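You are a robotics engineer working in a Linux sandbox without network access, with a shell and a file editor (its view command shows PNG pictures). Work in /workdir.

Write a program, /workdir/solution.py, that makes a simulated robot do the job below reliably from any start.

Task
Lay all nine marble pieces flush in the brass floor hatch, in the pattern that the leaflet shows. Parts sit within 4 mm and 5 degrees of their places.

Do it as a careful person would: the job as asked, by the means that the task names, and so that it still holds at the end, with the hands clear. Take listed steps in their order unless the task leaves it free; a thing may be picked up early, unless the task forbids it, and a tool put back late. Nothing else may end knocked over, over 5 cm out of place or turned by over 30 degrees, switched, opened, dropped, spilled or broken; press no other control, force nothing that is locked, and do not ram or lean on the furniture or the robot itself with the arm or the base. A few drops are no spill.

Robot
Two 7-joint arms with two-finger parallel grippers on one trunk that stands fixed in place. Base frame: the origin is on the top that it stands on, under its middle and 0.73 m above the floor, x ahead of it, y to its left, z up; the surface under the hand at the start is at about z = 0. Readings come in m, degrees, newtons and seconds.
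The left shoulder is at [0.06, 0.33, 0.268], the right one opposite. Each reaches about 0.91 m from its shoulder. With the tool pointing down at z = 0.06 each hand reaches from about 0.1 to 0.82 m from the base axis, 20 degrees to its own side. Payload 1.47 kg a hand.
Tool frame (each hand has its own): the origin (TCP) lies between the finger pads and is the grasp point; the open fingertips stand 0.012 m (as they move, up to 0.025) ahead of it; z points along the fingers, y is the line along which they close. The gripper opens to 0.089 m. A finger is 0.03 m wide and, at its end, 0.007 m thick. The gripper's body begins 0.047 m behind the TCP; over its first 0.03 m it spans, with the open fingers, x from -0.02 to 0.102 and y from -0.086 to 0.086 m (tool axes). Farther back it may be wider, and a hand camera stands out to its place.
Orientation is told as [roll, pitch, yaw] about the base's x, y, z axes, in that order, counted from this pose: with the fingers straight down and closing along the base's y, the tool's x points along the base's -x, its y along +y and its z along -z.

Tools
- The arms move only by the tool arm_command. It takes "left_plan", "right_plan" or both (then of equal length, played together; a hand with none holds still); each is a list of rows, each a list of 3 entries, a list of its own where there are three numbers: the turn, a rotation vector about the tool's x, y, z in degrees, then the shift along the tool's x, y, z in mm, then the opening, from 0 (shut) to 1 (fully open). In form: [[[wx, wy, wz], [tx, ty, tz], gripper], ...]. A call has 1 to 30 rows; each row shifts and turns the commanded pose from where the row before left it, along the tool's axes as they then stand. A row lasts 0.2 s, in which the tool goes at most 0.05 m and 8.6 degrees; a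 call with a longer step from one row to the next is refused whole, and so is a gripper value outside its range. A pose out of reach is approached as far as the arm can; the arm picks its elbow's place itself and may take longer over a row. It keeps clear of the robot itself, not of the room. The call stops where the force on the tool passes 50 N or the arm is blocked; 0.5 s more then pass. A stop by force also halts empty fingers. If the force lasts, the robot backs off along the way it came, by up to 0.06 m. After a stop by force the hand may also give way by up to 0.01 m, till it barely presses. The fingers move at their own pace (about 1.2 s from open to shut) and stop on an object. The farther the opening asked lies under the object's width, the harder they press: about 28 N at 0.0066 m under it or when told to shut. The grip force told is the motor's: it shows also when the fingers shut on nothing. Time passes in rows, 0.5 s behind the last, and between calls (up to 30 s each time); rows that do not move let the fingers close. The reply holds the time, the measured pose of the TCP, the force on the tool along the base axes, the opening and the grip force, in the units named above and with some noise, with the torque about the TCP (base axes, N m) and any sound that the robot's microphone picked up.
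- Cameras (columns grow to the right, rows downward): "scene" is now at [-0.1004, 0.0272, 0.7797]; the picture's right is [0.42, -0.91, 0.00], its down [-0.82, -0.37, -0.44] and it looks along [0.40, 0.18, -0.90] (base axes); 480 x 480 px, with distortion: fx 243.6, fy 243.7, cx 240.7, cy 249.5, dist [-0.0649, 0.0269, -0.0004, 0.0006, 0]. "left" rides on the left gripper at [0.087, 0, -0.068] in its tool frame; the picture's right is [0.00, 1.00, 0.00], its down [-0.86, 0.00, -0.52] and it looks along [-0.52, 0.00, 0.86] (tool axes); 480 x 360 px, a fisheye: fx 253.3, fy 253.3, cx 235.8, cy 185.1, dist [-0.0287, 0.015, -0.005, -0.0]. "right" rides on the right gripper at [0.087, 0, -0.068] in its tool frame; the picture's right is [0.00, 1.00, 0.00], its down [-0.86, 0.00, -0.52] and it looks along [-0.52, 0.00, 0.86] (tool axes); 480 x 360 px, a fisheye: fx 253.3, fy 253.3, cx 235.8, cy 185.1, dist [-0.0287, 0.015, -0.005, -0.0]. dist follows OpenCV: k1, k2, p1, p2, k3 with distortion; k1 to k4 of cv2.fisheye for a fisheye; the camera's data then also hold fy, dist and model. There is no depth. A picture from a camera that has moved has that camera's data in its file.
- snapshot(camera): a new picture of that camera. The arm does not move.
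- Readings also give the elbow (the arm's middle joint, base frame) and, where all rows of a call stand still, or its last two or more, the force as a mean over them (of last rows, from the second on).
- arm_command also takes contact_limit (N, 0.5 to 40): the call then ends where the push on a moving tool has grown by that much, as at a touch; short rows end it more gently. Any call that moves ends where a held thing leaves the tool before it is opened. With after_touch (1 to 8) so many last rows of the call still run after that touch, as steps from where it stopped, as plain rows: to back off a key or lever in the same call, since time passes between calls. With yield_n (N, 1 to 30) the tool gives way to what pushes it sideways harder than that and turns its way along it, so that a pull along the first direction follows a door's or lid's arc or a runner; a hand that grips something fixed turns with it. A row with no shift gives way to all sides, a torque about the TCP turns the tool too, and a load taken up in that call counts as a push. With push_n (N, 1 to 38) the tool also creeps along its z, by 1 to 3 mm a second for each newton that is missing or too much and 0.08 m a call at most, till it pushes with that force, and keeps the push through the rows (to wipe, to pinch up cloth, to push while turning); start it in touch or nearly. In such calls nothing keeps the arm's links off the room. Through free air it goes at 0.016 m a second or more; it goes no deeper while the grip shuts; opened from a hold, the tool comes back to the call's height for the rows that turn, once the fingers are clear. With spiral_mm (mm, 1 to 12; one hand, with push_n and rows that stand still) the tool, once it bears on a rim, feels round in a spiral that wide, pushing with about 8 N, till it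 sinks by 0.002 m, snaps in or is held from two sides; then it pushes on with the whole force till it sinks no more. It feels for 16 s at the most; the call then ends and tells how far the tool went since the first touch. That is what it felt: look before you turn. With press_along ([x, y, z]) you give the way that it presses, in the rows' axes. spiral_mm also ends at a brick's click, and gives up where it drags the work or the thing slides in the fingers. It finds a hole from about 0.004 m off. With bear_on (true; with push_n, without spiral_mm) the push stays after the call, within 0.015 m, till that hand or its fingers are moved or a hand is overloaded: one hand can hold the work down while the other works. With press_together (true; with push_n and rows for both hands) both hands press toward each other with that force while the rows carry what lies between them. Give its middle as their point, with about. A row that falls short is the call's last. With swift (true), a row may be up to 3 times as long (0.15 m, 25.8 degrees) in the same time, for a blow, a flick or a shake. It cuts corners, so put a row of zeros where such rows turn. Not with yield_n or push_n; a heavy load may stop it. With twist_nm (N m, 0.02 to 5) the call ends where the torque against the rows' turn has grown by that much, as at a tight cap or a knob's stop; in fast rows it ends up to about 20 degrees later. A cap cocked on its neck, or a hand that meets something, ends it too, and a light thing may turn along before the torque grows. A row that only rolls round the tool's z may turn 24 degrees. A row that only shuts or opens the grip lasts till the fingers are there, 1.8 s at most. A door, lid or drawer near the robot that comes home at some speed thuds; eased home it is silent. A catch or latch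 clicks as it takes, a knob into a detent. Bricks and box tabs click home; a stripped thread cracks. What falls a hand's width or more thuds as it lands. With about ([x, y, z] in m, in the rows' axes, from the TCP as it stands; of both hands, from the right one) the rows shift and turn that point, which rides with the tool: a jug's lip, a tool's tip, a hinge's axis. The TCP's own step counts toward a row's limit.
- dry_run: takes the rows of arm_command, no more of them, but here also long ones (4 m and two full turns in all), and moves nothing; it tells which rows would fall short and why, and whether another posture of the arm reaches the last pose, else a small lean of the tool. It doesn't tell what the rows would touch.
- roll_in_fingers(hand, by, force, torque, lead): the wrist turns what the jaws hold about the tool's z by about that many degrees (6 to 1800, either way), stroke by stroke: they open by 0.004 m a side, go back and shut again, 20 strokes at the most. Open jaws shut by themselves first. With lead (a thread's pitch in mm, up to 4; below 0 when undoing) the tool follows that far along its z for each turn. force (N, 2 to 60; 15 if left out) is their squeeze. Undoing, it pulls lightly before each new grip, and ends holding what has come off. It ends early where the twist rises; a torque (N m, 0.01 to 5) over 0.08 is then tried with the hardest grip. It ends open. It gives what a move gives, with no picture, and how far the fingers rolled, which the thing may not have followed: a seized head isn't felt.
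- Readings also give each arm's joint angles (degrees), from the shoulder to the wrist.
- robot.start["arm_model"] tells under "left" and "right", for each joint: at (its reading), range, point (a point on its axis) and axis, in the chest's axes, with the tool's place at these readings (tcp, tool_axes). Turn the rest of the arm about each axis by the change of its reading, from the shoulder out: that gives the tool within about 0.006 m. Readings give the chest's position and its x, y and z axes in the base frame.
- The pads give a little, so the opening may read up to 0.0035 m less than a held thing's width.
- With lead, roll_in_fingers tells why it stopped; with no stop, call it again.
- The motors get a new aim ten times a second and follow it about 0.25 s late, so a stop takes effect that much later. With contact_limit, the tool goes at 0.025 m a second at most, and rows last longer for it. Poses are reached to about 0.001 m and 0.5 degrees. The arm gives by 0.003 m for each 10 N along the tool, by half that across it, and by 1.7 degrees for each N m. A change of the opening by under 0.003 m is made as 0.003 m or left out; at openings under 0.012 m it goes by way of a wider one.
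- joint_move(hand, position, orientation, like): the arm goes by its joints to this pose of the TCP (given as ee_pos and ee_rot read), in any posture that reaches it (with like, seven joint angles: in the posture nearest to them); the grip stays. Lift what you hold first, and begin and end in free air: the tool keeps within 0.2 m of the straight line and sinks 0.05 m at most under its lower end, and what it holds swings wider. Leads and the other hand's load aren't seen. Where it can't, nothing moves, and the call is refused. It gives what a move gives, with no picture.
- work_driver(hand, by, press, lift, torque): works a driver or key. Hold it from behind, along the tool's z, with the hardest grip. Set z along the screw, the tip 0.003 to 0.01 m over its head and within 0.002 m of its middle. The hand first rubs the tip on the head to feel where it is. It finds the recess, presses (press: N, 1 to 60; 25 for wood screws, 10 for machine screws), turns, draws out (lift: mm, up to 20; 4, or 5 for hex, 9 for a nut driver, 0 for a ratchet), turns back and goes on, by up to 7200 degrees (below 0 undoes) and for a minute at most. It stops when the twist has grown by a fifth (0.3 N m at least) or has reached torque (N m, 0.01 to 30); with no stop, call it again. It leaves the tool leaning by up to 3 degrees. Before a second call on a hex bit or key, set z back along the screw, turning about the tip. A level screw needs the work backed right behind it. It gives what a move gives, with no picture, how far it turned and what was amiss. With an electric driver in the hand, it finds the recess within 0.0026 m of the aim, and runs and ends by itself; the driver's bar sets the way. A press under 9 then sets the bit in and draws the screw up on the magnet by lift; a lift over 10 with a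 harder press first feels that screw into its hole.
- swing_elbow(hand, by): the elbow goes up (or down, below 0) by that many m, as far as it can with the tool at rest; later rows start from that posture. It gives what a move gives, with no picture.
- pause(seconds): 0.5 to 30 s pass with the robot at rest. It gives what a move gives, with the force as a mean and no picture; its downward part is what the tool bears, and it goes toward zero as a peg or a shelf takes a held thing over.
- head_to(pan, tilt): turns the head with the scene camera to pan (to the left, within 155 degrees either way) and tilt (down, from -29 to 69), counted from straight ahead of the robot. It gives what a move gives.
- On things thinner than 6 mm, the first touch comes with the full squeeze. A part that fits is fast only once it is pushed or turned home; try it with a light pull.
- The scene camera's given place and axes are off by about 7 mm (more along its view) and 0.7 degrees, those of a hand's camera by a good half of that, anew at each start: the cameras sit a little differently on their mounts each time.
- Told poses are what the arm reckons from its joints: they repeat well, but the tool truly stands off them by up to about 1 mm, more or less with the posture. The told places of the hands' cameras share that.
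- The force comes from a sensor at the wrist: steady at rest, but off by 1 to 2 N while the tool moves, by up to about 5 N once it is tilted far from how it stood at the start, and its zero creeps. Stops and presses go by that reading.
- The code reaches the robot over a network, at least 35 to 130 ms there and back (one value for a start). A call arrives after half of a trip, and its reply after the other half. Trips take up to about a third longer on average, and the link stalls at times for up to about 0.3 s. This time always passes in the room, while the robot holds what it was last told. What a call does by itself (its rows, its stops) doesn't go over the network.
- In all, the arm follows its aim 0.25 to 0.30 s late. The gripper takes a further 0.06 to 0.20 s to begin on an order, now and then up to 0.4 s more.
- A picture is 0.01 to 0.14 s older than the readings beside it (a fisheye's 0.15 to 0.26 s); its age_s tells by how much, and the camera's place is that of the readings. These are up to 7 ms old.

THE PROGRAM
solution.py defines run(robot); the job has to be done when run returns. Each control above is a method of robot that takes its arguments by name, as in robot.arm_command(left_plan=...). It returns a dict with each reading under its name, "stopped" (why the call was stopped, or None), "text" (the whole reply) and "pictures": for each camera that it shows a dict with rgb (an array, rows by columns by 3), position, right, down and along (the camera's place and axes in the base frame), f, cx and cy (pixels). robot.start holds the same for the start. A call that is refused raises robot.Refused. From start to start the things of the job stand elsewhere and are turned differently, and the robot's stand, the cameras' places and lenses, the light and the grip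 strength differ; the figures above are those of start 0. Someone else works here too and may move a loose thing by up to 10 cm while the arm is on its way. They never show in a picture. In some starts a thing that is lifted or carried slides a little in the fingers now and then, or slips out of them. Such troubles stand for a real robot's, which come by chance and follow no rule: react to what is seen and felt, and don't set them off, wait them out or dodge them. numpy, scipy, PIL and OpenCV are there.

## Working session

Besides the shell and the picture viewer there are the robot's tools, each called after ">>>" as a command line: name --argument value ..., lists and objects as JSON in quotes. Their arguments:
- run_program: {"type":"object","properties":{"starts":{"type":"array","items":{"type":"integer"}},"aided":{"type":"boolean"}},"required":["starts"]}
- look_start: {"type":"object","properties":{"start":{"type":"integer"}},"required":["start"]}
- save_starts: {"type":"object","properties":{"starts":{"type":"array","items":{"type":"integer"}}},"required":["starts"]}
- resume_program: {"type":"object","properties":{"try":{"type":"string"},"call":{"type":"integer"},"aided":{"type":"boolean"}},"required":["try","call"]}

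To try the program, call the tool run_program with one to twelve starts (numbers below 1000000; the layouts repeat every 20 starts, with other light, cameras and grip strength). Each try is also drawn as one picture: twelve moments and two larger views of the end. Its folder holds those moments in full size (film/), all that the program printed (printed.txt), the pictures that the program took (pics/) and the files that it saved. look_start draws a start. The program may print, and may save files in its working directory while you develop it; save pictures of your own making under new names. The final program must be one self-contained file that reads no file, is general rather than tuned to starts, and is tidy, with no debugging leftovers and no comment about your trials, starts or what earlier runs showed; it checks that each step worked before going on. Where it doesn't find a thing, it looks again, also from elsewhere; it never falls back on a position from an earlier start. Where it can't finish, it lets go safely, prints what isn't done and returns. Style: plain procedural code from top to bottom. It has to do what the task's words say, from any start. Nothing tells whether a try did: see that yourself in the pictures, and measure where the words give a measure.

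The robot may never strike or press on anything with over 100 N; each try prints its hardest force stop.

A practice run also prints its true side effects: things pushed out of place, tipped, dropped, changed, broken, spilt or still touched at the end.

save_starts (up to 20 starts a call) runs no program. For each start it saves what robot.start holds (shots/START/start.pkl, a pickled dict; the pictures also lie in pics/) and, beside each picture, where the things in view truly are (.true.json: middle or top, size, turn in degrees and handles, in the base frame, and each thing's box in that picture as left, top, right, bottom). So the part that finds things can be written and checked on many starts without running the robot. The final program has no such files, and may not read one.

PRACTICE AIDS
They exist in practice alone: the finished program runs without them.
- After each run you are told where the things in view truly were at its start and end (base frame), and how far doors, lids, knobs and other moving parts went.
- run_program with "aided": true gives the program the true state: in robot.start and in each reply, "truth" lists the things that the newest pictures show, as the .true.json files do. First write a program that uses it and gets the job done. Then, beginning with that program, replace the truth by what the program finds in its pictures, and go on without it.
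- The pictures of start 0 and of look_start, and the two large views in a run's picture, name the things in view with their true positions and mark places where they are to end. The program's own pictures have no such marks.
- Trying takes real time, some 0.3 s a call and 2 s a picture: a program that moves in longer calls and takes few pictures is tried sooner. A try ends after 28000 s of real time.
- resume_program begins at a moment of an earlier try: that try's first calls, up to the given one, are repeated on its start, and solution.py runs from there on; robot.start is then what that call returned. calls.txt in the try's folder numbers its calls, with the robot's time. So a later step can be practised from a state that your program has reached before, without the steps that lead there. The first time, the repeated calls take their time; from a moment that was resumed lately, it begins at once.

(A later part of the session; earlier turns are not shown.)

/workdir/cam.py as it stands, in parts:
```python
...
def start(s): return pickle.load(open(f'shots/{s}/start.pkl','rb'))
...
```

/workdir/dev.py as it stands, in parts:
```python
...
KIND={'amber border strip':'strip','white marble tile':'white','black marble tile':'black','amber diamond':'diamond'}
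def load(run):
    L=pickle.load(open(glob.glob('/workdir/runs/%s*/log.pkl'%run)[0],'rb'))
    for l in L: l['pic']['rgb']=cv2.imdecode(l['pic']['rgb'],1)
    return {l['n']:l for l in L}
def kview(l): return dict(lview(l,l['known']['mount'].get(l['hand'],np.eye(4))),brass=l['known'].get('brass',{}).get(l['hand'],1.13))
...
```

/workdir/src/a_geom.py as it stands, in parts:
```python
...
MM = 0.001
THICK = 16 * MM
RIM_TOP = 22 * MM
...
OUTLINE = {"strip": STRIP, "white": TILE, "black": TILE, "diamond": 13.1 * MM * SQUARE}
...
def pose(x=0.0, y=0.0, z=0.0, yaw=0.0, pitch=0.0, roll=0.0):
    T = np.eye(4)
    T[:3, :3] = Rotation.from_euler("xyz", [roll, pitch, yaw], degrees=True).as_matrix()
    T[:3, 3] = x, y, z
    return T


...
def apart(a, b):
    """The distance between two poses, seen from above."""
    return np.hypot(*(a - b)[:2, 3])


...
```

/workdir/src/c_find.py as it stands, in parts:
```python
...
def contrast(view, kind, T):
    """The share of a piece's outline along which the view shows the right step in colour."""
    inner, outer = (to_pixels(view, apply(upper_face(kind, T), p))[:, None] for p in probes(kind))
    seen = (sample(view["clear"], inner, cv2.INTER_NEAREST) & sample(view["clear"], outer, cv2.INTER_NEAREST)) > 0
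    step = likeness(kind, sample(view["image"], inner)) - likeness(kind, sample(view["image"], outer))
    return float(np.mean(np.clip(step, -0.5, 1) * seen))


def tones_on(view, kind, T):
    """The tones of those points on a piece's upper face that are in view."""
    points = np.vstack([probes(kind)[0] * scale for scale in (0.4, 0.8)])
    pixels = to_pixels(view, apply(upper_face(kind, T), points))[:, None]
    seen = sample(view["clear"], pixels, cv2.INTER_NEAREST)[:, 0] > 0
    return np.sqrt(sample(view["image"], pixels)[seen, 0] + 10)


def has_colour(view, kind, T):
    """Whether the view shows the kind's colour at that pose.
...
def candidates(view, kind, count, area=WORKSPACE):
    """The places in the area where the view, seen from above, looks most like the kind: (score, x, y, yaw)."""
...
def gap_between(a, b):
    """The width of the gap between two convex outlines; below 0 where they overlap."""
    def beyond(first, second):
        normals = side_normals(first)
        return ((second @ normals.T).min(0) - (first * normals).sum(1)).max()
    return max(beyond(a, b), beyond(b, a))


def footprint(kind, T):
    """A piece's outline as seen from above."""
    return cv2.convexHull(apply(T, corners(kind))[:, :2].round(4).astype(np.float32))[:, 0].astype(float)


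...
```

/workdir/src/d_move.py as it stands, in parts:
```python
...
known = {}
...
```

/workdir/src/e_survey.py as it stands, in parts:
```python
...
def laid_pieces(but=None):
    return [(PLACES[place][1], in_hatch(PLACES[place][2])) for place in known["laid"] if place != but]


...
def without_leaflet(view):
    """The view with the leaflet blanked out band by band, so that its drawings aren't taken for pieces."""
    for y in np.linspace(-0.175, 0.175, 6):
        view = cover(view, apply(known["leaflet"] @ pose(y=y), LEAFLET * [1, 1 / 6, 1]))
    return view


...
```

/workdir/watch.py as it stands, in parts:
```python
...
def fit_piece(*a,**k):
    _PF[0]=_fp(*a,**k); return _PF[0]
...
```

```bash
cd /workdir && cat > t36.py <<'E'
# features of every fitted guess in logged look_from groups
from dev import *
from multiprocessing import Pool
import sys
cv2.setNumThreads(1)
def job(d):
    run=d.split('/')[-1]; L=load(run); out=[]; groups=[]; last=None
    for n,l in L.items():
        if l['tag'] in('look_from','<listcomp>'):
            if last is not None and last['hand']==l['hand'] and n-last['n']<8 and len(groups[-1])<3 and len(l['known']['loose'])==len(last['known']['loose']): groups[-1].append(l)
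            else: groups.append([l])
            last=l
        else: last=None
    for g in groups[:6]:
        known.clear(); known.update(pickle.loads(pickle.dumps(g[-1]['known'])))
        if len(known['laid'])==9 or not g[0]['truth']: continue
        views=[without_leaflet(kview(l)) for l in g]
        tr=[t for l in g for t in l['truth'] if t['name'] in KIND]
        for kind in OUTLINE:
            count={'strip':4,'diamond':1}.get(kind,2)
            spots=[s for v in views for s in candidates(v,kind,count+5)]; guesses=[]
            for _,x,y,yaw in sorted(spots,reverse=True):
                G=pose(x,y,RIM_TOP-THICK/2,yaw)
                if not any(apart(G,o)<8*MM for o in guesses+[T for k,T in laid_pieces() if k==kind]): guesses.append(G)
            for G in guesses[:count+4]:
                T,s=fit_piece(views,kind,G,4*MM,True)
                if s<0.5: continue
                e=min([(np.hypot(*(np.array(t['centre'][:2])-T[:2,3])),KIND[t['name']]) for t in tr],default=(9,''))
                laid=min([gap_between(footprint(kind,T),footprint(k,o)) for k,o in laid_pieces()],default=1)
                out.append(dict(run=run,ns=[l['n'] for l in g],kind=kind,T=T,s=s,err=e[0],near=e[1],laid=laid,c=[contrast(v,kind,T) for v in views],h=[bool(has_colour(v,kind,T)) for v in views],seen=[len(tones_on(v,kind,T))>=10 for v in views]))
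    return out
ds=sorted(sum((glob.glob('runs/%s*'%a) for a in sys.argv[1:]),[]))
with Pool(2) as p: A=sum(p.map(job,ds,1),[])
pickle.dump(A,open('feat.pkl','wb')); print(len(A))
E
OMP_NUM_THREADS=1 OPENBLAS_NUM_THREADS=1 nohup python3 t36.py 018 019 020 022 > t36.out 2>&1 &
cd /workdir; cat stress.py; W=170 ./q 024 58 355 420
```

```text
# ---- stress test: drops pieces on the rim
MOST_TRIES = 70
_lay0 = lay
_drops = {"strip": 4, "white": 1, "black": 1, "diamond": 3}
def lay(robot, hand, kind, held, place):
    rng = np.random.default_rng(int(known["reading"]["time_s"] * 1000))
    if _drops[kind] > 0 and rng.random() < (0.6 if kind != "diamond" else 1):
        for _ in range(6):
            side = rng.choice([90, -90, 180])
            off = rng.uniform(2, 9) * rng.choice([1, 1, -1])
            yaw = 90 + rng.normal() * (4 if kind == "strip" else 20) + rng.choice([0, 180])
            T = in_hatch(pose(yaw=side) @ pose((78.5 + off) * MM, rng.uniform(-20, 20) * MM, 32 * MM, yaw))
            tool = T @ inverse(held)
            if awkwardness(hand, tool) < 1.5 and travel(robot, hand, tool, CARRY_HEIGHT, apply(held, corners(kind))):
                _drops[kind] -= 1
                print("DROP", kind, side, round(off, 1))
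                set_opening(robot, hand, 70 * MM)
                return
            if not holding(hand, kind):
                return
    _lay0(robot, hand, kind, held, place)
   #356 arm_command left [0.2485, 0.1442, 0.0507] w 0.0245 F [0.1, 0.3, -0.9] TOUCH
#356 creep (left, ([248.0 145.0 48.6|y-94.9 r0.3 p-0.4])) -> False [-60.7 -1.2 28.7|y-90.4 r-0.2 p-0.5] w0.0245[0.1, 0.3, -0.9]
      w [-61.3 -1.4 26.3|y-89.9 r0.3 p-0.3] [0.0, 0.1, -1.0, -0.04, -0.03, -0.01]
#357 seat (left, strip, [248.0 145.0 48.6|y-94.9 r0.3 p-0.4]) -> True 
#362 creep (left, ([248.8 145.4 64.2|y-94.8], [248.8 145.4 54.2|y-94.8]), 4, 0.005) -> True [-60.6 -0.6 32.4|y-89.8 r0.3 p0.0] w0.0000[-0.6, 0.0, 0.0]
   #363 arm_command left [0.2489, 0.1447, 0.0465] w 0.0 F [-0.6, 0.3, 1.3] TOUCH
#363 creep (left, ([248.8 145.4 42.7|y-94.8]), 10) -> False [-60.3 -0.7 24.5|y-89.8 r-0.2 p-0.2] w0.0000[-0.6, 0.3, 1.3]
#364 press_home (left, 1) -> True 
#367 creep (left, ([276.7 143.0 39.2|y-95.0]), 4, 0.003) -> True [-32.8 -0.9 17.7|y-90.3 r0.2 p0.0] w0.0000[-0.5, 0.1, 0.1]
#368 creep (left, ([264.8 144.0 39.2|y-95.0]), 6) -> True [-44.5 0.2 17.3|y-89.7 r-0.1 p-0.2] w0.0000[1.3, 0.1, 2.0]
#369 snug (left, 1) -> True 
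#369 lay (left, strip, [0.7 0.0 23.6|y0.0 r0.0 p0.1], 1) -> None (0, 1)
#369 advance () -> None ====================
#369 best_plan ((5, 6), (2, 3)) -> (5, left, [0.0 0.0 23.9|y0.0], 2) 
   #370 dry left hand would fall short: row 6, 7, 8 (row 6: the arm would meet the robot's body; short by 0.02 m and 29.0 degrees; another posture of the arm reaches the 
   #371 dry left hand would fall short: row 9, 10, 11 (row 9: the arm would meet the robot's body; short by 0.02 m and 29.0 degrees; another posture of the arm reaches th
   #372 dry left hand would fall short: row 7, 9, 10 (row 7: the arm would meet the robot's body; short by 0.002 m and 3.0 degrees; another posture of the arm reaches the
   #373 dry left hand would fall short: row 10, 11, 12, 13 (row 10: the arm would meet the robot's body; short by 0.005 m and 7.0 degrees; another posture of the arm reac
   #374 dry left hand would fall short: row 10, 11, 12, 13 (row 10: the arm would meet the robot's body; short by 0.009 m and 15.0 degrees; another posture of the arm rea
   #375 dry left hand would fall short: row 13, 15, 16 (row 13: the arm would meet the robot's body; short by 0.005 m and 7.0 degrees; another posture of the arm reaches 
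#379 raise_elbow (left) -> None [-174.1, 54.0, 139.5, 134.4, -31.8, 91.7, -112.2]
#379 advance () -> None ====================
#379 best_plan ((5, 6), (2, 3)) -> (5, left, [0.0 0.0 23.9|y180.0], 2) 
#381 raise_elbow (left) -> None [-142.7, 49.1, 164.4, 142.7, -11.8, 85.2, -61.9]
   #382 dry left hand would fall short: row 5, 6, 7 (row 5: the arm would meet the robot's body; short by 0.005 m and 7.0 degrees; another posture of the arm reaches the 
   #383 dry left hand would fall short: row 7, 8, 9 (row 7: the arm would meet the robot's body; short by 0.014 m and 22.0 degrees; another posture of the arm reaches the
   #384 dry left hand would fall short: row 6, 7, 8 (row 6: the arm would meet the robot's body; short by 0.005 m and 7.0 degrees; another posture of the arm reaches the 
   #385 dry left hand would fall short: row 8, 9, 10 (row 8: the arm would meet the robot's body; short by 0.014 m and 22.0 degrees; another posture of the arm reaches th
   #386 dry left hand would fall short: row 7, 8, 9 (row 7: the arm would meet the robot's body; short by 0.007 m and 12.0 degrees; another posture of the arm reaches the
   #387 dry left hand would fall short: row 8, 9, 10 (row 8: the arm would meet the robot's body; short by 0.01 m and 15.0 degrees; another posture of the arm reaches the
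#390 raise_elbow (left) -> None [-174.7, 54.2, 139.7, 134.7, -32.0, 91.7, -112.1]
#390 advance () -> None ====================
#390 best_plan ((5, 6), (2, 3)) -> (5, left, [30.0 0.0 23.9|y0.0], 2) 
#392 raise_elbow (left) -> None [-159.0, 46.8, 175.5, 143.0, -3.5, 84.0, -71.6]
   #393 dry left hand would fall short: row 11, 12 (row 11: the arm would meet the robot's body; short by 0.029 m and 28.0 degrees; another posture of the arm reaches the
   #394 dry left hand would fall short: row 14, 15 (row 14: the arm would meet the robot's body; short by 0.027 m and 27.0 degrees; another posture of the arm reaches the
   #395 dry left hand would fall short: row 12, 13 (row 12: the arm would meet the robot's body; short by 0.029 m and 28.0 degrees; another posture of the arm reaches the
   #396 dry left hand would fall short: row 15, 16 (row 15: the arm would meet the robot's body; short by 0.028 m and 27.0 degrees; another posture of the arm reaches the
   #397 dry left hand would fall short: row 14, 15 (row 14: the arm would meet the robot's body; short by 0.028 m and 27.0 degrees; another posture of the arm reaches the
   #398 dry left hand would fall short: row 15, 16 (row 15: the arm would meet the robot's body; short by 0.028 m and 28.0 degrees; another posture of the arm reaches the
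#401 raise_elbow (left) -> None [-175.4, 53.7, 139.9, 134.7, -31.6, 91.3, -112.7]
#401 advance () -> None ====================
#401 best_plan ((5, 6), (2, 3)) -> (5, left, [-30.0 0.0 23.9|y0.0], 2) 
#403 raise_elbow (left) -> None [-155.1, 46.9, 172.6, 142.6, -5.3, 84.3, -69.7]
   #404 dry left hand would fall short: row 10, 11, 12 (row 10: the arm would meet the robot's body; short by 0.01 m and 15.0 degrees; another posture of the arm reaches 
   #405 dry left hand would fall short: row 13, 14, 15 (row 13: the arm would meet the robot's body; short by 0.01 m and 15.0 degrees; another posture of the arm reaches 
   #406 dry left hand would fall short: row 11, 12, 13 (row 11: the arm would meet the robot's body; short by 0.01 m and 15.0 degrees; another posture of the arm reaches 
   #407 dry left hand would fall short: row 14, 15, 16 (row 14: the arm would meet the robot's body; short by 0.01 m and 15.0 degrees; another posture of the arm reaches 
   #408 dry left hand would fall short: row 12, 13, 14 (row 12: the arm would meet the robot's body; short by 0.01 m and 15.0 degrees; another posture of the arm reaches 
   #409 dry left hand would fall short: row 14, 15, 16 (row 14: the arm would meet the robot's body; short by 0.01 m and 15.0 degrees; another posture of the arm reaches 
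#411 raise_elbow (left) -> None [-175.2, 53.9, 139.4, 134.7, -31.4, 91.3, -112.8]
#411 advance () -> None ====================
#411 best_plan ((5, 6), (2, 3)) -> (5, left, [30.0 -0.0 23.9|y180.0], 2) 
#413 raise_elbow (left) -> None [-159.0, 46.9, 175.3, 143.0, -3.8, 83.8, -71.7]
   #414 dry left hand would fall short: row 6, 7 (row 6: the arm would meet the robot's body; short by 0.03 m and 30.0 degrees; another posture of the arm reaches the las
   #415 dry left hand would fall short: row 8, 9 (row 8: the arm would meet the robot's body; short by 0.027 m and 26.0 degrees; another posture of the arm reaches the la
   #416 dry left hand would fall short: row 7, 8 (row 7: the arm would meet the robot's body; short by 0.03 m and 30.0 degrees; another posture of the arm reaches the las
   #417 dry left hand would fall short: row 9, 10 (row 9: the arm would meet the robot's body; short by 0.027 m and 27.0 degrees; another posture of the arm reaches the l
   #418 dry left hand would fall short: row 8, 9 (row 8: the arm would meet the robot's body; short by 0.028 m and 27.0 degrees; another posture of the arm reaches the la
   #419 dry left hand would fall short: row 9, 10 (row 9: the arm would meet the robot's body; short by 0.028 m and 27.0 degrees; another posture of the arm reaches the l
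```

```bash
cd /workdir && W=200 ./p 024 58 | grep raise_elbow | head -30; python3 - <<'E'
import glob,re,numpy as np,pickle
for d in sorted(glob.glob('/workdir/runs/0[12]*_start*/log.pkl')):
    if d.split('/')[-2][:3]<'018': continue
    L=pickle.load(open(d,'rb'))
    J={h:np.array([l['r'][h+'_joint angles'] for l in L]) for h in('left','right')}
    print(d.split('/')[-2],' | '.join('%s j1 %.0f..%.0f j2 %.0f..%.0f j3 %.0f..%.0f'%(h[0],*[f(J[h][:,i]) for i in range(3) for f in(np.min,np.max)]) for h in J))
E
```

```text
#3 raise_elbow (left) -> None [-35.1, -38.0, -16.2, 136.8, -10.0, 80.3, -136.5]
#6 raise_elbow (right) -> None [-35.0, -38.1, -16.4, 136.8, -10.1, 80.3, -136.4]
#10 raise_elbow (right) -> None [-2.9, -48.2, 11.4, 143.1, 8.6, 84.5, -86.0]
#34 raise_elbow (right) -> None [-35.1, -37.7, -16.3, 136.9, -9.9, 80.0, -136.7]
#36 raise_elbow (left) -> None [-4.7, -48.2, 12.3, 143.0, 9.3, 84.6, -87.4]
#146 raise_elbow (left) -> None [-174.7, 54.0, 139.8, 134.5, -31.8, 91.4, -112.5]
#148 raise_elbow (right) -> None [-4.5, -48.4, 12.1, 142.9, 9.1, 84.9, -87.1]
#170 raise_elbow (right) -> None [-32.0, -38.0, -18.1, 136.0, -11.5, 80.7, -134.9]
#172 raise_elbow (left) -> None [-142.8, 49.3, 164.4, 142.8, -11.7, 85.4, -62.0]
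#192 raise_elbow (left) -> None [-175.1, 53.5, 140.1, 134.5, -31.5, 91.6, -112.3]
#194 raise_elbow (right) -> None [1.4, -47.3, 8.3, 142.8, 6.2, 84.3, -83.8]
#223 raise_elbow (right) -> None [-175.3, 53.9, 139.9, 134.5, -31.5, 91.7, -112.6]
#225 raise_elbow (left) -> None [-142.6, 49.2, 164.2, 142.7, -11.7, 85.6, -62.1]
#270 raise_elbow (left) -> None [-156.1, 44.7, 170.3, 163.0, -7.6, 61.4, -114.3]
#293 raise_elbow (left) -> None [-151.2, 30.7, 161.7, 171.4, -15.3, 39.2, -68.5]
#337 raise_elbow (left) -> None [-159.9, 36.4, 173.4, 169.4, -5.7, 47.0, -76.6]
#379 raise_elbow (left) -> None [-174.1, 54.0, 139.5, 134.4, -31.8, 91.7, -112.2]
#381 raise_elbow (left) -> None [-142.7, 49.1, 164.4, 142.7, -11.8, 85.2, -61.9]
#390 raise_elbow (left) -> None [-174.7, 54.2, 139.7, 134.7, -32.0, 91.7, -112.1]
#392 raise_elbow (left) -> None [-159.0, 46.8, 175.5, 143.0, -3.5, 84.0, -71.6]
#401 raise_elbow (left) -> None [-175.4, 53.7, 139.9, 134.7, -31.6, 91.3, -112.7]
#403 raise_elbow (left) -> None [-155.1, 46.9, 172.6, 142.6, -5.3, 84.3, -69.7]
#411 raise_elbow (left) -> None [-175.2, 53.9, 139.4, 134.7, -31.4, 91.3, -112.8]
#413 raise_elbow (left) -> None [-159.0, 46.9, 175.3, 143.0, -3.8, 83.8, -71.7]
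#422 raise_elbow (left) -> None [-175.1, 53.9, 139.6, 134.8, -31.6, 91.5, -112.4]
#424 raise_elbow (left) -> None [-155.1, 47.3, 172.5, 142.9, -5.4, 84.3, -69.6]
#432 raise_elbow (left) -> None [-175.4, 53.8, 139.8, 134.8, -31.4, 91.1, -112.7]
#434 raise_elbow (left) -> None [-158.1, 47.1, 174.9, 143.1, -3.9, 83.9, -71.2]
#442 raise_elbow (left) -> None [-175.3, 53.5, 139.6, 134.7, -31.3, 91.1, -112.8]
#444 raise_elbow (left) -> None [-153.1, 47.6, 171.4, 142.9, -6.3, 84.4, -68.4]
018_start20 l j1 -48..106 j2 -59..36 j3 -81..78 | r j1 -40..45 j2 -45..46 j3 -18..47
018_start24 l j1 -41..88 j2 -57..20 j3 -64..46 | r j1 -35..41 j2 -66..51 j3 -18..54
018_start25 l j1 -58..168 j2 -66..39 j3 -111..50 | r j1 -48..36 j2 -66..29 j3 -25..60
018_start26 l j1 -55..60 j2 -66..40 j3 -41..60 | r j1 -39..80 j2 -83..47 j3 -74..87
018_start27 l j1 -33..120 j2 -77..31 j3 -83..66 | r j1 -45..95 j2 -93..41 j3 -39..57
018_start31 l j1 -48..125 j2 -60..38 j3 -85..63 | r j1 -55..112 j2 -79..40 j3 -63..60
018_start32 l j1 -32..54 j2 -64..30 j3 -62..40 | r j1 -33..63 j2 -49..39 j3 -18..50
018_start34 l j1 -49..56 j2 -70..30 j3 -65..47 | r j1 -44..66 j2 -60..43 j3 -17..55
018_start35 l j1 -74..102 j2 -108..26 j3 -82..54 | r j1 -45..55 j2 -48..44 j3 -13..48
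018_start38 l j1 -36..127 j2 -81..48 j3 -83..55 | r j1 -58..38 j2 -72..36 j3 -19..54
019_start20 l j1 -47..83 j2 -59..37 j3 -56..77 | r j1 -40..46 j2 -53..51 j3 -16..48
019_start41 l j1 -52..115 j2 -70..15 j3 -74..48 | r j1 -73..50 j2 -58..44 j3 -17..130
019_start42 l j1 -52..45 j2 -63..23 j3 -43..52 | r j1 -53..114 j2 -100..38 j3 -73..50
019_start43 l j1 -51..72 j2 -64..33 j3 -53..86 | r j1 -38..57 j2 -99..60 j3 -19..60
019_start47 l j1 -41..114 j2 -77..32 j3 -76..53 | r j1 -38..61 j2 -71..38 j3 -16..57
019_start48 l j1 -175..52 j2 -69..54 j3 -87..140 | r j1 -33..47 j2 -58..27 j3 -23..55
019_start49 l j1 -32..79 j2 -98..31 j3 -71..58 | r j1 -36..86 j2 -71..30 j3 -43..52
019_start50 l j1 -56..78 j2 -75..13 j3 -90..55 | r j1 -107..46 j2 -50..57 j3 -20..165
019_start53 l j1 -43..59 j2 -83..25 j3 -58..81 | r j1 -51..62 j2 -62..22 j3 -34..44
019_start56 l j1 -40..62 j2 -71..37 j3 -46..71 | r j1 -174..45 j2 -48..59 j3 -0..175
019_start57 l j1 -46..100 j2 -56..32 j3 -56..58 | r j1 -44..48 j2 -56..42 j3 -20..64
019_start59 l j1 -47..55 j2 -79..27 j3 -72..53 | r j1 -49..46 j2 -49..48 j3 -18..98
020_start43 l j1 -74..120 j2 -67..33 j3 -85..69 | r j1 -33..94 j2 -91..41 j3 -40..55
020_start44 l j1 -38..96 j2 -57..22 j3 -82..39 | r j1 -43..43 j2 -43..44 j3 -19..52
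020_start45 l j1 -51..168 j2 -66..38 j3 -112..64 | r j1 -64..112 j2 -116..30 j3 -72..84
020_start46 l j1 -59..44 j2 -64..41 j3 -49..53 | r j1 -34..68 j2 -59..40 j3 -18..55
020_start51 l j1 -41..125 j2 -58..37 j3 -86..64 | r j1 -41..111 j2 -75..35 j3 -61..51
020_start52 l j1 -64..115 j2 -67..33 j3 -80..55 | r j1 -44..62 j2 -49..37 j3 -20..40
020_start54 l j1 -60..110 j2 -80..33 j3 -74..59 | r j1 -40..64 j2 -54..39 j3 -19..47
020_start55 l j1 -33..152 j2 -100..21 j3 -96..37 | r j1 -173..94 j2 -83..57 j3 -81..139
020_start58 l j1 -59..50 j2 -80..47 j3 -56..63 | r j1 -33..38 j2 -70..36 j3 -21..52
020_start60 l j1 -175..77 j2 -57..54 j3 -51..152 | r j1 -40..52 j2 -48..50 j3 -16..53
020_start61 l j1 -43..46 j2 -73..23 j3 -57..50 | r j1 -35..83 j2 -54..36 j3 -21..55
020_start62 l j1 -62..116 j2 -80..15 j3 -79..114 | r j1 -44..117 j2 -76..36 j3 -66..44
022_start60 l j1 -52..107 j2 -57..35 j3 -82..81 | r j1 -40..53 j2 -42..49 j3 -19..51
022_start63 l j1 -45..81 j2 -63..28 j3 -45..60 | r j1 -44..50 j2 -99..40 j3 -20..58
022_start64 l j1 -33..90 j2 -56..20 j3 -59..41 | r j1 -41..49 j2 -59..43 j3 -13..46
022_start65 l j1 -46..167 j2 -66..42 j3 -100..66 | r j1 -41..34 j2 -64..30 j3 -23..58
022_start66 l j1 -37..81 j2 -57..42 j3 -62..42 | r j1 -98..78 j2 -80..51 j3 -72..152
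022_start67 l j1 -49..120 j2 -75..32 j3 -83..61 | r j1 -48..66 j2 -64..34 j3 -18..53
022_start68 l j1 -173..54 j2 -70..55 j3 -81..139 | r j1 -42..40 j2 -60..27 j3 -21..58
022_start69 l j1 -53..101 j2 -97..39 j3 -71..111 | r j1 -33..84 j2 -65..29 j3 -41..50
022_start70 l j1 -51..67 j2 -95..31 j3 -90..56 | r j1 -40..108 j2 -81..39 j3 -60..44
022_start73 l j1 -56..56 j2 -80..26 j3 -56..67 | r j1 -41..43 j2 -59..22 j3 -31..49
022_start76 l j1 -72..81 j2 -66..35 j3 -54..122 | r j1 -50..72 j2 -88..34 j3 -67..79
022_start77 l j1 -47..105 j2 -57..32 j3 -61..61 | r j1 -50..49 j2 -55..42 j3 -27..62
023_start76 l j1 -35..-35 j2 -38..-38 j3 -16..-16 | r j1 -13..37 j2 -13..33 j3 13..74
024_start44 l j1 -111..105 j2 -99..81 j3 -80..152 | r j1 -175..62 j2 -68..76 j3 -20..158
024_start58 l j1 -175..67 j2 -60..116 j3 -67..163 | r j1 -175..41 j2 -71..83 j3 -39..159
024_start61 l j1 -55..87 j2 -94..12 j3 -70..68 | r j1 -175..55 j2 -51..81 j3 -18..166
024_start63 l j1 -52..104 j2 -68..-1 j3 -62..70 | r j1 -84..123 j2 -51..48 j3 -44..127
024_start67 l j1 -53..99 j2 -95..28 j3 -70..98 | r j1 -175..41 j2 -51..91 j3 -18..175
024_start70 l j1 -56..120 j2 -97..17 j3 -98..72 | r j1 -175..52 j2 -71..80 j3 -24..160
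```

```bash
cd /workdir && python3 - <<'E'
import pickle,glob,numpy as np
f=sorted(glob.glob('shots/*/start.pkl'))[0]; s=pickle.load(open(f,'rb'))
for h in('left','right'):
    m=s['arm_model'][h]; print(h); print(m if not isinstance(m,dict) else '\n'.join('%s %s'%kv for kv in m.items()))
L=pickle.load(open(glob.glob('runs/024_start58/log.pkl')[0],'rb'))
for l in L:
    if l['hand']=='left' and l['n']<400: print(l['n'],l['tag'],l['r']['left_joint angles'],l['r']['left_ee_pos'],l['r']['left_ee_rot'],l['r']['left_elbow'])
E
```

```text
left
at [-71.79, -13.96, -1.25, 128.08, -0.3, 65.87, 107.19]
range [[-175.0, 175.0], [-116.0, 118.0], [-175.0, 175.0], [-3.0, 181.0], [-175.0, 175.0], [-95.0, 178.0], [-175.0, 175.0]]
point [[0.06, 0.33, 0.0], [0.06, 0.33, 0.0], [0.0379, 0.2628, 0.2844], [0.0527, 0.3116, 0.297], [0.1537, 0.6407, 0.2278], [0.1537, 0.6407, 0.2278], [0.1761, 0.7134, 0.1308]]
axis [[0.0, 0.0, -1.0], [-0.9499, 0.3125, 0.0], [0.0754, 0.2292, -0.9705], [-0.9563, 0.2922, -0.0053], [-0.2688, -0.8722, 0.4086], [-0.9557, 0.2943, -0.0005], [-0.0005, -0.0001, 1.0]]
slides [False, False, False, False, False, False, False]
tcp [0.1762, 0.7134, -0.0189]
tool_axes [[-1.0, -0.0013, -0.0005], [-0.0013, 1.0, 0.0001], [0.0005, 0.0001, -1.0]]
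right
at [30.21, -4.69, -0.07, 115.31, -0.01, 69.35, -149.88]
range [[-175.0, 175.0], [-116.0, 118.0], [-175.0, 175.0], [-3.0, 181.0], [-175.0, 175.0], [-95.0, 178.0], [-175.0, 175.0]]
point [[0.06, -0.33, 0.0], [0.06, -0.33, 0.0], [0.0393, -0.3421, 0.2921], [0.0845, -0.3158, 0.2963], [0.3854, -0.1411, 0.2483], [0.3854, -0.1411, 0.2483], [0.4511, -0.1029, 0.1513]]
axis [[0.0, 0.0, 1.0], [-0.5032, 0.8642, 0.0], [-0.0707, -0.0412, 0.9967], [-0.5021, 0.8648, 0.0001], [0.8094, 0.47, -0.3521], [-0.5021, 0.8648, -0.0001], [0.0005, 0.0002, -1.0]]
slides [False, False, False, False, False, False, False]
tcp [0.4512, -0.1029, 0.0015]
tool_axes [[-1.0, -0.0003, -0.0005], [-0.0003, 1.0, 0.0002], [0.0005, 0.0002, -1.0]]
39 calibrate [12.1, -31.1, 24.0, 148.0, 13.9, 62.0, -108.3] [0.3082, 0.1331, 0.1997] [0.3, 0.2, 45.4] [-0.052, 0.3319, 0.544]
42 calibrate [21.0, -17.8, 19.1, 157.6, 8.5, 39.5, -147.8] [0.3076, 0.131, 0.1004] [0.2, -0.2, -0.3] [0.0141, 0.3291, 0.562]
45 calibrate [6.3, -17.7, 34.7, 157.9, 16.4, 38.1, -63.3] [0.3077, 0.1311, 0.0893] [0.1, 0.0, 90.1] [0.0089, 0.306, 0.5599]
48 calibrate [-0.5, -30.4, 39.0, 153.0, 23.4, 53.8, -25.0] [0.307, 0.1305, 0.1503] [0.0, 0.1, 134.9] [-0.053, 0.296, 0.5411]
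51 look_from [4.1, -41.9, -11.5, 148.2, 12.6, 74.9, -97.9] [0.329, 0.3019, 0.2597] [-0.1, 19.9, 89.9] [-0.096, 0.3518, 0.5211]
54 look_from [-5.7, -45.3, -27.5, 145.4, -1.0, 84.9, -114.2] [0.2698, 0.4335, 0.2605] [-0.1, 19.9, 90.0] [-0.1172, 0.3371, 0.5071]
57 look_from [2.4, -16.3, -46.7, 122.6, 3.1, 82.4, -132.6] [0.3309, 0.5631, 0.2588] [0.0, 20.1, 89.9] [0.0139, 0.3701, 0.5591]
60 pick [-1.3, -47.8, 1.3, 168.3, 1.1, 59.5, -61.4] [0.2884, 0.3302, 0.1496] [0.1, 0.0, 119.7] [-0.122, 0.3251, 0.504]
62 pick [10.1, -43.0, -12.4, 172.4, -10.9, 50.7, -112.3] [0.2881, 0.3304, 0.111] [0.2, 0.2, 59.9] [-0.098, 0.3699, 0.5171]
64 pick [4.7, -36.6, -6.5, 175.4, -6.1, 41.0, -85.9] [0.2886, 0.3307, 0.0808] [-0.3, -0.2, 90.0] [-0.0719, 0.3471, 0.534]
74 look_from [8.1, -32.8, 14.2, 155.7, 9.4, 56.8, -30.3] [0.3296, 0.2163, 0.1703] [0.2, -0.1, 134.8] [-0.057, 0.3339, 0.5422]
77 look_from [26.9, -32.6, -3.9, 156.5, -2.8, 55.9, -110.0] [0.3283, 0.2174, 0.17] [-0.2, -0.2, 44.9] [-0.0398, 0.3852, 0.5431]
81 pick [-36.3, -38.6, 36.3, 158.3, 25.9, 57.4, 98.9] [0.3437, 0.3305, 0.1499] [-0.2, 0.1, -59.8] [-0.042, 0.216, 0.5239]
83 pick [-24.2, -28.7, 26.5, 162.8, 17.5, 44.8, 46.3] [0.3432, 0.3311, 0.1095] [-0.2, 0.1, -120.4] [-0.021, 0.268, 0.548]
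85 pick [-29.9, -24.1, 34.1, 164.6, 21.9, 37.8, 74.1] [0.3433, 0.3305, 0.0801] [0.1, 0.0, -90.1] [0.005, 0.2651, 0.5529]
95 look_from [5.6, -17.5, 39.3, 141.0, 13.6, 53.7, -9.8] [0.3197, 0.0583, 0.1693] [0.0, -0.2, 134.8] [0.008, 0.302, 0.56]
98 look_from [20.0, -15.3, 25.6, 141.4, 8.0, 52.6, -94.9] [0.3197, 0.0583, 0.1703] [-0.2, -0.2, 45.2] [0.0219, 0.32, 0.5631]
101 pick [-20.5, -17.3, 71.4, 134.7, 6.6, 55.3, 65.5] [0.3247, 0.0348, 0.1577] [-7.6, 8.8, -160.6] [0.0112, 0.2589, 0.553]
103 pick [-0.3, -13.5, 44.9, 143.0, 12.6, 47.4, -6.4] [0.3295, 0.0614, 0.1387] [-0.2, 0.0, 138.4] [0.028, 0.2929, 0.5621]
105 pick [-11.8, 11.8, 70.3, 136.1, -36.3, 56.4, 73.9] [0.3138, 0.0419, 0.0897] [-19.6, 7.4, 168.7] [0.1461, 0.297, 0.5509]
113 pick [6.4, 3.8, 54.4, 126.8, -23.5, 65.4, -86.7] [0.3176, 0.0149, 0.1536] [15.1, -15.9, 17.5] [0.1051, 0.2819, 0.5582]
116 pick [11.6, 15.4, 56.0, 118.7, -32.4, 78.4, -76.0] [0.3076, 0.0034, 0.1509] [22.2, -18.9, 17.0] [0.1551, 0.2659, 0.543]
118 pick [19.7, 36.6, 54.3, 107.1, -44.3, 95.4, -124.9] [0.314, 0.0042, 0.1065] [38.2, 15.7, -32.0] [0.2329, 0.2231, 0.4848]
120 pick [-61.3, 14.4, 105.4, 145.4, -22.0, 40.5, -122.1] [0.3279, 0.0608, 0.0952] [0.0, -0.2, -3.8] [0.1329, 0.3581, 0.5549]
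128 pick [-80.0, 24.3, 127.7, 142.7, -23.5, 55.4, -89.7] [0.3174, 0.0695, 0.1636] [0.2, -0.1, 26.1] [0.117, 0.413, 0.548]
130 pick [-79.7, 39.0, 118.8, 156.9, -47.6, 41.4, -137.4] [0.3065, 0.08, 0.1273] [-5.6, -11.1, -34.7] [0.135, 0.4841, 0.5119]
132 pick [-76.1, 36.9, 95.0, 159.8, -39.9, 19.9, -128.5] [0.3343, 0.0928, 0.0828] [-25.3, -1.1, -3.0] [0.1519, 0.485, 0.505]
141 pick [-90.0, 36.9, 125.5, 154.6, -33.5, 42.1, -92.1] [0.3293, 0.0949, 0.1526] [-13.1, 2.1, 25.0] [0.103, 0.4821, 0.5211]
143 pick [-59.8, 29.0, 104.4, 142.1, -36.5, 51.9, -144.2] [0.3378, 0.0684, 0.1219] [-0.1, 0.0, -35.2] [0.1701, 0.417, 0.5311]
175 pick [-125.5, 30.1, 154.4, 162.5, 1.1, 34.4, 59.9] [0.3231, 0.1306, 0.1407] [15.7, -6.3, -150.9] [0.017, 0.4291, 0.545]
186 look_from [-110.2, 23.1, 151.8, 147.2, -13.1, 54.2, 6.1] [0.3198, 0.107, 0.1693] [0.1, -0.1, 134.8] [0.058, 0.4059, 0.556]
189 look_from [-92.7, 28.8, 135.9, 146.7, -23.8, 57.0, -74.6] [0.319, 0.1057, 0.1702] [-0.2, -0.2, 45.0] [0.0911, 0.44, 0.5431]
228 pick [-109.2, 25.2, 152.3, 152.6, -14.8, 51.2, 92.3] [0.2963, 0.1107, 0.1487] [-0.2, 0.0, -142.5] [0.0561, 0.4162, 0.553]
230 pick [-97.6, 22.4, 138.5, 155.7, -21.7, 43.6, 36.1] [0.2964, 0.1122, 0.1081] [-0.1, 0.0, 157.0] [0.085, 0.409, 0.5541]
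232 pick [-99.4, 15.9, 139.1, 158.0, -18.0, 35.2, 62.7] [0.2966, 0.1133, 0.078] [0.2, 0.1, -172.9] [0.087, 0.377, 0.5609]
242 look_from [-102.6, 46.9, 150.0, 160.5, -24.1, 64.2, 21.9] [0.2396, 0.1449, 0.1703] [-0.1, 0.2, 135.1] [0.046, 0.5141, 0.501]
245 look_from [-84.1, 57.4, 134.8, 158.7, -38.7, 73.4, -54.8] [0.2394, 0.145, 0.1702] [0.0, 0.0, 44.9] [0.1199, 0.5519, 0.4569]
248 pick [-62.7, 76.1, 124.2, 163.3, -53.7, 85.9, -141.0] [0.1882, 0.1328, 0.1409] [0.0, 0.0, -64.5] [0.2261, 0.5558, 0.367]
251 pick [-99.4, 41.6, 150.6, 171.6, -25.2, 49.2, 130.8] [0.1882, 0.1333, 0.099] [-0.2, -0.1, -124.1] [0.059, 0.4929, 0.5168]
253 pick [-103.7, 33.9, 154.4, 173.8, -22.2, 39.8, 157.8] [0.1877, 0.1332, 0.0724] [-0.1, 0.2, -94.3] [0.0528, 0.456, 0.538]
264 look_from [-111.8, 49.8, 141.0, 158.7, -31.6, 67.6, 9.4] [0.2959, 0.2137, 0.1697] [-0.3, -0.3, 135.4] [0.017, 0.526, 0.4879]
267 look_from [-94.4, 65.1, 128.3, 156.9, -46.3, 80.1, -67.6] [0.2963, 0.2146, 0.1699] [-0.3, 0.1, 44.9] [0.0819, 0.585, 0.421]
273 look_from [-121.0, 27.8, 160.1, 151.7, -11.3, 55.0, 2.7] [0.3093, 0.1326, 0.1704] [-0.1, 0.2, 134.9] [0.027, 0.4192, 0.5498]
276 look_from [-95.7, 35.5, 136.5, 150.3, -27.5, 60.2, -73.9] [0.3097, 0.133, 0.1703] [0.1, 0.0, 44.9] [0.0821, 0.4718, 0.529]
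279 pick [-100.5, 13.2, 147.1, 141.7, -19.2, 71.3, 78.3] [0.2976, 0.1523, 0.1458] [-22.9, 3.0, -160.6] [0.084, 0.3591, 0.563]
281 pick [-90.4, -19.9, 151.1, 128.1, -17.8, 79.9, 26.3] [0.2812, 0.1286, 0.0855] [-44.9, -29.9, 150.0] [0.0859, 0.1871, 0.5279]
283 pick [-84.7, -19.6, 144.1, 133.7, -17.7, 74.5, 55.9] [0.2808, 0.1531, 0.0707] [-51.2, -6.7, 171.0] [0.078, 0.189, 0.5301]
290 align [-83.7, 41.3, 116.7, 164.3, -50.4, 50.3, -15.5] [0.2616, 0.1513, 0.0742] [0.0, -0.3, 86.5] [0.1261, 0.4999, 0.504]
303 pick [-69.1, 69.9, 129.6, 165.1, -47.4, 79.5, -144.2] [0.1797, 0.1349, 0.1441] [-0.1, -0.2, -63.6] [0.1919, 0.5619, 0.4002]
306 pick [-97.7, 43.4, 150.2, 172.4, -26.6, 50.4, 134.2] [0.1808, 0.1352, 0.0985] [-0.1, 0.3, -123.3] [0.0631, 0.5, 0.5121]
308 pick [-102.6, 35.7, 153.4, 175.1, -24.0, 40.0, 160.6] [0.1812, 0.1351, 0.0708] [0.1, -0.2, -93.5] [0.0541, 0.4649, 0.5331]
315 align [-62.6, 39.5, 94.4, 146.6, -53.7, 52.1, -20.3] [0.358, 0.1299, 0.0738] [0.2, -0.2, 86.6] [0.191, 0.4689, 0.497]
317 align [-58.7, 39.1, 88.4, 145.5, -56.4, 50.0, -21.9] [0.369, 0.1339, 0.0575] [-0.1, -0.6, 84.8] [0.202, 0.4619, 0.494]
319 align [-60.4, 40.4, 88.9, 145.7, -56.0, 49.7, -23.2] [0.3691, 0.1344, 0.0594] [0.5, 1.1, 84.8] [0.2001, 0.4701, 0.4911]
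341 pick [-143.9, 17.2, 146.5, 145.7, -12.1, 49.6, 153.3] [0.4211, 0.3157, 0.1491] [-0.3, -0.1, -38.4] [0.041, 0.3799, 0.5609]
343 pick [-134.3, 13.0, 136.1, 148.6, -14.0, 41.8, 94.5] [0.4208, 0.3157, 0.1095] [-0.1, 0.3, -98.6] [0.066, 0.376, 0.5621]
345 pick [-133.7, 7.1, 135.2, 150.1, -8.5, 35.2, 120.0] [0.4212, 0.3147, 0.081] [-0.1, -0.1, -68.6] [0.087, 0.3551, 0.563]
352 align [-115.4, 22.7, 154.5, 166.8, -17.1, 35.1, 140.1] [0.2617, 0.1431, 0.0722] [0.1, 0.1, -94.9] [0.0508, 0.4031, 0.557]
354 align [-115.0, 22.0, 154.6, 169.8, -18.0, 31.0, 141.8] [0.2483, 0.1454, 0.0575] [0.3, -0.3, -94.8] [0.053, 0.399, 0.5578]
```

```bash
cd /workdir && W=170 ./q 024 58 440 760 | grep -v " dry \|      w \|TOUCH\|creep" | head -120; cat t36.out
```

```text
#442 raise_elbow (left) -> None [-175.3, 53.5, 139.6, 134.7, -31.3, 91.1, -112.8]
#442 advance () -> None ====================
#442 best_plan ((5, 6), (2, 3)) -> (5, left, [0.0 0.0 23.9|y180.0], 2) 
#444 raise_elbow (left) -> None [-153.1, 47.6, 171.4, 142.9, -6.3, 84.4, -68.4]
#452 raise_elbow (left) -> None [-175.4, 53.4, 139.9, 134.5, -31.1, 91.2, -112.7]
#452 advance () -> None ====================
#452 best_plan ((5, 6), (2, 3)) -> (5, left, [-12.5 0.0 25.1|y180.0 r0.0 p30.0], None) 
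#454 raise_elbow (left) -> None [-153.4, 47.7, 171.3, 143.2, -6.3, 84.2, -68.7]
#463 raise_elbow (left) -> None [-174.9, 53.8, 139.7, 134.5, -31.7, 91.4, -112.6]
#463 advance () -> None ====================
#463 best_plan ((5, 6), (2, 3)) -> (5, left, [12.5 0.0 25.1|y0.0 r0.0 p30.0], None) 
#465 raise_elbow (left) -> None [-155.6, 47.2, 173.0, 142.8, -5.3, 84.2, -70.0]
#473 raise_elbow (left) -> None [-175.3, 53.9, 139.7, 134.8, -31.3, 91.3, -112.3]
#473 advance () -> None ====================
#473 best_plan ((5, 6), (2, 3)) -> (5, left, [30.0 0.0 23.9|y0.0], 2) 
#475 raise_elbow (left) -> None [-155.3, 47.7, 172.8, 143.2, -5.5, 84.2, -69.8]
#484 raise_elbow (left) -> None [-175.3, 53.8, 139.8, 134.7, -31.5, 91.5, -112.6]
#484 advance () -> None ====================
#484 best_plan ((5, 6), (2, 3)) -> (5, left, [-30.0 0.0 23.9|y0.0], 2) 
#486 raise_elbow (left) -> None [-158.5, 47.1, 175.1, 143.1, -3.8, 83.7, -71.5]
#495 raise_elbow (left) -> None [-175.3, 53.6, 139.7, 134.5, -31.4, 91.5, -112.8]
#495 advance () -> None ====================
#495 best_plan ((5, 6), (2, 3)) -> (5, left, [-6.5 0.0 24.0|y180.0 r0.0 p15.0], None) 
#497 raise_elbow (left) -> None [-155.1, 47.2, 172.7, 143.2, -5.5, 83.8, -69.3]
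#506 raise_elbow (left) -> None [-175.2, 53.8, 139.7, 134.6, -31.6, 91.3, -112.5]
#506 advance () -> None ====================
#506 best_plan ((5, 6), (2, 3)) -> (5, left, [6.5 0.0 24.0|y0.0 r0.0 p15.0], None) 
#508 raise_elbow (left) -> None [-153.7, 47.6, 171.9, 143.1, -6.0, 84.2, -68.9]
#517 raise_elbow (left) -> None [-174.1, 54.5, 139.5, 134.4, -32.2, 92.1, -111.7]
#517 advance () -> None ====================
#517 best_plan ((5, 6), (2, 3)) -> (5, left, [-17.6 0.0 24.2|y180.0 r0.0 p45.0], None) 
#519 raise_elbow (left) -> None [-141.6, 49.1, 164.0, 142.5, -12.1, 85.7, -61.1]
   #522 TRUTH [('strip', (0.246, 0.145, 0.014), -95.0, 0)]
#522 sight_piece ((view522), 5) -> True ([232.4 331.6 17.1|y-89.9], 0.749)
#524 sight_piece ((view522, view524), 5) -> True ([232.2 331.4 16.5|y-90.0], 0.8173)
#526 sight_piece ((view522, view524, view526), 5) -> True ([232.1 331.3 16.7|y-90.0], 0.8457)
#530 pick (left, 5, [-17.6 0.0 24.2|y180.0 r0.0 p45.0]) -> [-4.9 0.0 29.7|y180.0 r0.0 p45.2] 
#537 set_aside (left, strip, [-4.9 0.0 29.7|y180.0 r0.0 p45.2]) -> None ((strip, [269.4 380.6 16.0|y-90.3]))
#537 advance () -> None ====================
#537 best_plan ((5, 6), (2, 3)) -> (6, left, [0.0 0.0 23.9|y0.0], 2) 
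#546 raise_elbow (left) -> None [-175.2, 53.9, 139.5, 134.8, -31.5, 91.2, -112.6]
#546 advance () -> None ====================
#546 best_plan ((5, 6), (2, 3)) -> (6, left, [0.0 0.0 23.9|y180.0], 2) 
#548 raise_elbow (left) -> None [-155.1, 46.9, 172.6, 142.9, -5.4, 84.0, -69.5]
#557 raise_elbow (left) -> None [-174.9, 54.3, 139.7, 134.7, -31.9, 91.6, -112.3]
#557 advance () -> None ====================
#557 best_plan ((5, 6), (2, 3)) -> (6, left, [30.0 0.0 23.9|y0.0], 2) 
#559 raise_elbow (left) -> None [-155.4, 47.1, 173.0, 142.9, -5.3, 84.0, -69.7]
   #562 TRUTH [('strip', (0.269, 0.379, 0.016), -91.0, 0)]
#562 sight_piece ((view562), 6) -> True ([269.9 379.8 17.2|y-90.8], 0.7227)
#564 sight_piece ((view562, view564), 6) -> True ([269.8 380.0 17.3|y-90.6], 0.8019)
#566 sight_piece ((view562, view564, view566), 6) -> True ([269.9 380.1 17.1|y-90.7], 0.81)
#568 pick (left, 6, [30.0 0.0 23.9|y0.0]) -> None 
#568 advance () -> None ====================
#568 best_plan ((5, 6), (2, 3)) -> (6, left, [-30.0 0.0 23.9|y0.0], 2) 
#577 raise_elbow (left) -> None [-175.3, 53.4, 139.8, 134.5, -31.4, 91.3, -112.6]
#577 advance () -> None ====================
#577 best_plan ((5, 6), (2, 3)) -> (6, left, [30.0 -0.0 23.9|y180.0], 2) 
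#579 raise_elbow (left) -> None [-159.1, 47.0, 175.2, 142.8, -3.5, 84.1, -71.9]
#582 sight_piece ((view582), 6) -> True ([271.1 380.2 18.9|y-90.7], 0.7256)
#584 sight_piece ((view582, view584), 6) -> True ([270.4 380.1 16.3|y-90.7], 0.7784)
#586 sight_piece ((view582, view584, view586), 6) -> True ([270.1 380.2 16.6|y-90.6], 0.798)
#590 pick (left, 6, [30.0 -0.0 23.9|y180.0]) -> [-29.4 0.0 24.1|y180.0] 
   #593 TRUTH [('strip', (0.313, 0.191, 0.05), 175.0, 0)]
#593 sight_held (view593, strip, [-29.4 0.0 24.1|y180.0]) -> [-29.7 0.8 23.6|y180.0 r0.0 p-0.6] 
#593 follow_hatch (view593, 0.003) -> True [309.8 141.1 22.0|y-5.0]
   #595 TRUTH [('strip', (0.314, 0.204, 0.034), 175.0, 1)]
#595 sight_held (view595, strip, [-29.7 0.8 23.6|y180.0 r0.0 p-0.6]) -> [-29.4 0.7 23.2|y-179.9 r-0.0 p-0.1] 
#595 follow_hatch (view595, 0.0012) -> True [310.1 141.2 22.0|y-5.1]
#598 seat (left, strip, [286.2 205.3 48.5|y-5.0 r0.0 p-0.1]) -> True 
#605 press_home (left, 2) -> True 
#610 snug (left, 2) -> True 
#610 lay (left, strip, [-29.4 0.0 24.1|y180.0], 2) -> None (0, 1, 2)
#610 advance () -> None ====================
#610 best_plan ((5), (3)) -> None 
#610 best_drag (strip, [327.5 238.6 14.4|y170.8], ((strip, [372.4 135.7 14.0|y84.9]), (strip, [247.8 146.7 14.0|y-95.1]), (strip, [315.6 203.5 14.0|y174.9]), (white, [393
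#613 touch (strip, [327.5 238.6 14.4|y170.8]) -> left 
#616 drag_clear (5) -> None 
#616 advance () -> None ====================
   #619 TRUTH [('strip', (0.315, 0.203, 0.014), 175.0, 0), ('strip', (0.329, 0.24, 0.016), -7.0, 180)]
#622 note_pieces ((view619, view622), arr) -> None ((white, [393.1 -13.6 16.0|y-97.9 r7.9 p5.3]), (white, [273.8 -17.5 16.2|y40.9]), (black, [242.1 -200.2 14.0|y114.1]), 
#622 search (strip) -> None 
#622 best_plan ((5), (3)) -> None 
#622 best_drag (strip, [330.6 241.0 14.5|y173.1], ((strip, [372.4 135.7 14.0|y84.9]), (strip, [247.8 146.7 14.0|y-95.1]), (strip, [315.6 203.5 14.0|y174.9]), (white, [393
#625 raise_elbow (left) -> None [-174.2, 54.7, 139.6, 134.6, -32.3, 92.3, -111.7]
#627 raise_elbow (right) -> None [-159.0, 46.9, 175.1, 143.0, -3.7, 84.0, -71.8]
#630 touch (strip, [330.6 241.0 14.5|y173.1]) -> right 
#633 drag_clear (5) -> None 
#633 advance () -> None ====================
   #636 TRUTH [('strip', (0.329, 0.241, 0.016), -7.0, 180)]
#639 note_pieces ((view636, view639), arr) -> None ((white, [393.1 -13.6 16.0|y-97.9 r7.9 p5.3]), (white, [273.8 -17.5 16.2|y40.9]), (black, [242.1 -200.2 14.0|y114.1]), 
#639 search (strip) -> None 
#639 best_plan ((5), (3)) -> None 
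#639 best_drag (strip, [328.4 240.9 13.9|y173.2], ((strip, [372.4 135.7 14.0|y84.9]), (strip, [247.8 146.7 14.0|y-95.1]), (strip, [315.6 203.5 14.0|y174.9]), (white, [393
#642 touch (strip, [328.4 240.9 13.9|y173.2]) -> right 
#645 drag_clear (5) -> None 
#645 advance () -> None ====================
   #648 TRUTH [('strip', (0.33, 0.241, 0.016), -7.0, 180)]
#651 note_pieces ((view648, view651), arr) -> None ((white, [393.1 -13.6 16.0|y-97.9 r7.9 p5.3]), (white, [273.8 -17.5 16.2|y40.9]), (black, [242.1 -200.2 14.0|y114.1]), 
#651 search (strip) -> None 
#651 best_plan ((5), (3)) -> None 
#651 best_drag (strip, [329.0 241.0 15.3|y173.0], ((strip, [372.4 135.7 14.0|y84.9]), (strip, [247.8 146.7 14.0|y-95.1]), (strip, [315.6 203.5 14.0|y174.9]), (white, [393
#654 raise_elbow (right) -> None [-174.8, 53.9, 139.6, 134.6, -31.7, 91.7, -112.5]
#656 raise_elbow (left) -> None [-158.9, 46.9, 175.3, 142.9, -3.5, 84.0, -71.7]
#659 touch (strip, [329.0 241.0 15.3|y173.0]) -> left 
#662 drag_clear (5) -> None 
#662 advance () -> None ====================
   #665 TRUTH [('strip', (0.326, 0.241, 0.016), -7.0, 180)]
#668 note_pieces ((view665, view668), arr) -> None ((white, [393.1 -13.6 16.0|y-97.9 r7.9 p5.3]), (white, [273.8 -17.5 16.2|y40.9]), (black, [242.1 -200.2 14.0|y114.1]), 
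#668 search (strip) -> None 
#668 best_plan ((5), (3)) -> None 
#668 best_drag (strip, [326.9 241.4 14.7|y172.9], ((strip, [372.4 135.7 14.0|y84.9]), (strip, [247.8 146.7 14.0|y-95.1]), (strip, [315.6 203.5 14.0|y174.9]), (white, [393
#671 touch (strip, [326.9 241.4 14.7|y172.9]) -> left 
#674 drag_clear (5) -> None 
#674 advance () -> None ====================
   #677 TRUTH [('strip', (0.326, 0.24, 0.016), -6.0, 180)]
#680 note_pieces ((view677, view680), arr) -> None ((white, [393.1 -13.6 16.0|y-97.9 r7.9 p5.3]), (white, [273.8 -17.5 16.2|y40.9]), (black, [242.1 -200.2 14.0|y114.1]), 
#680 search (strip) -> None 
#680 best_plan ((5), (3)) -> None 
#680 best_drag (strip, [327.2 240.2 14.9|y173.6], ((strip, [372.4 135.7 14.0|y84.9]), (strip, [247.8 146.7 14.0|y-95.1]), (strip, [315.6 203.5 14.0|y174.9]), (white, [393
```

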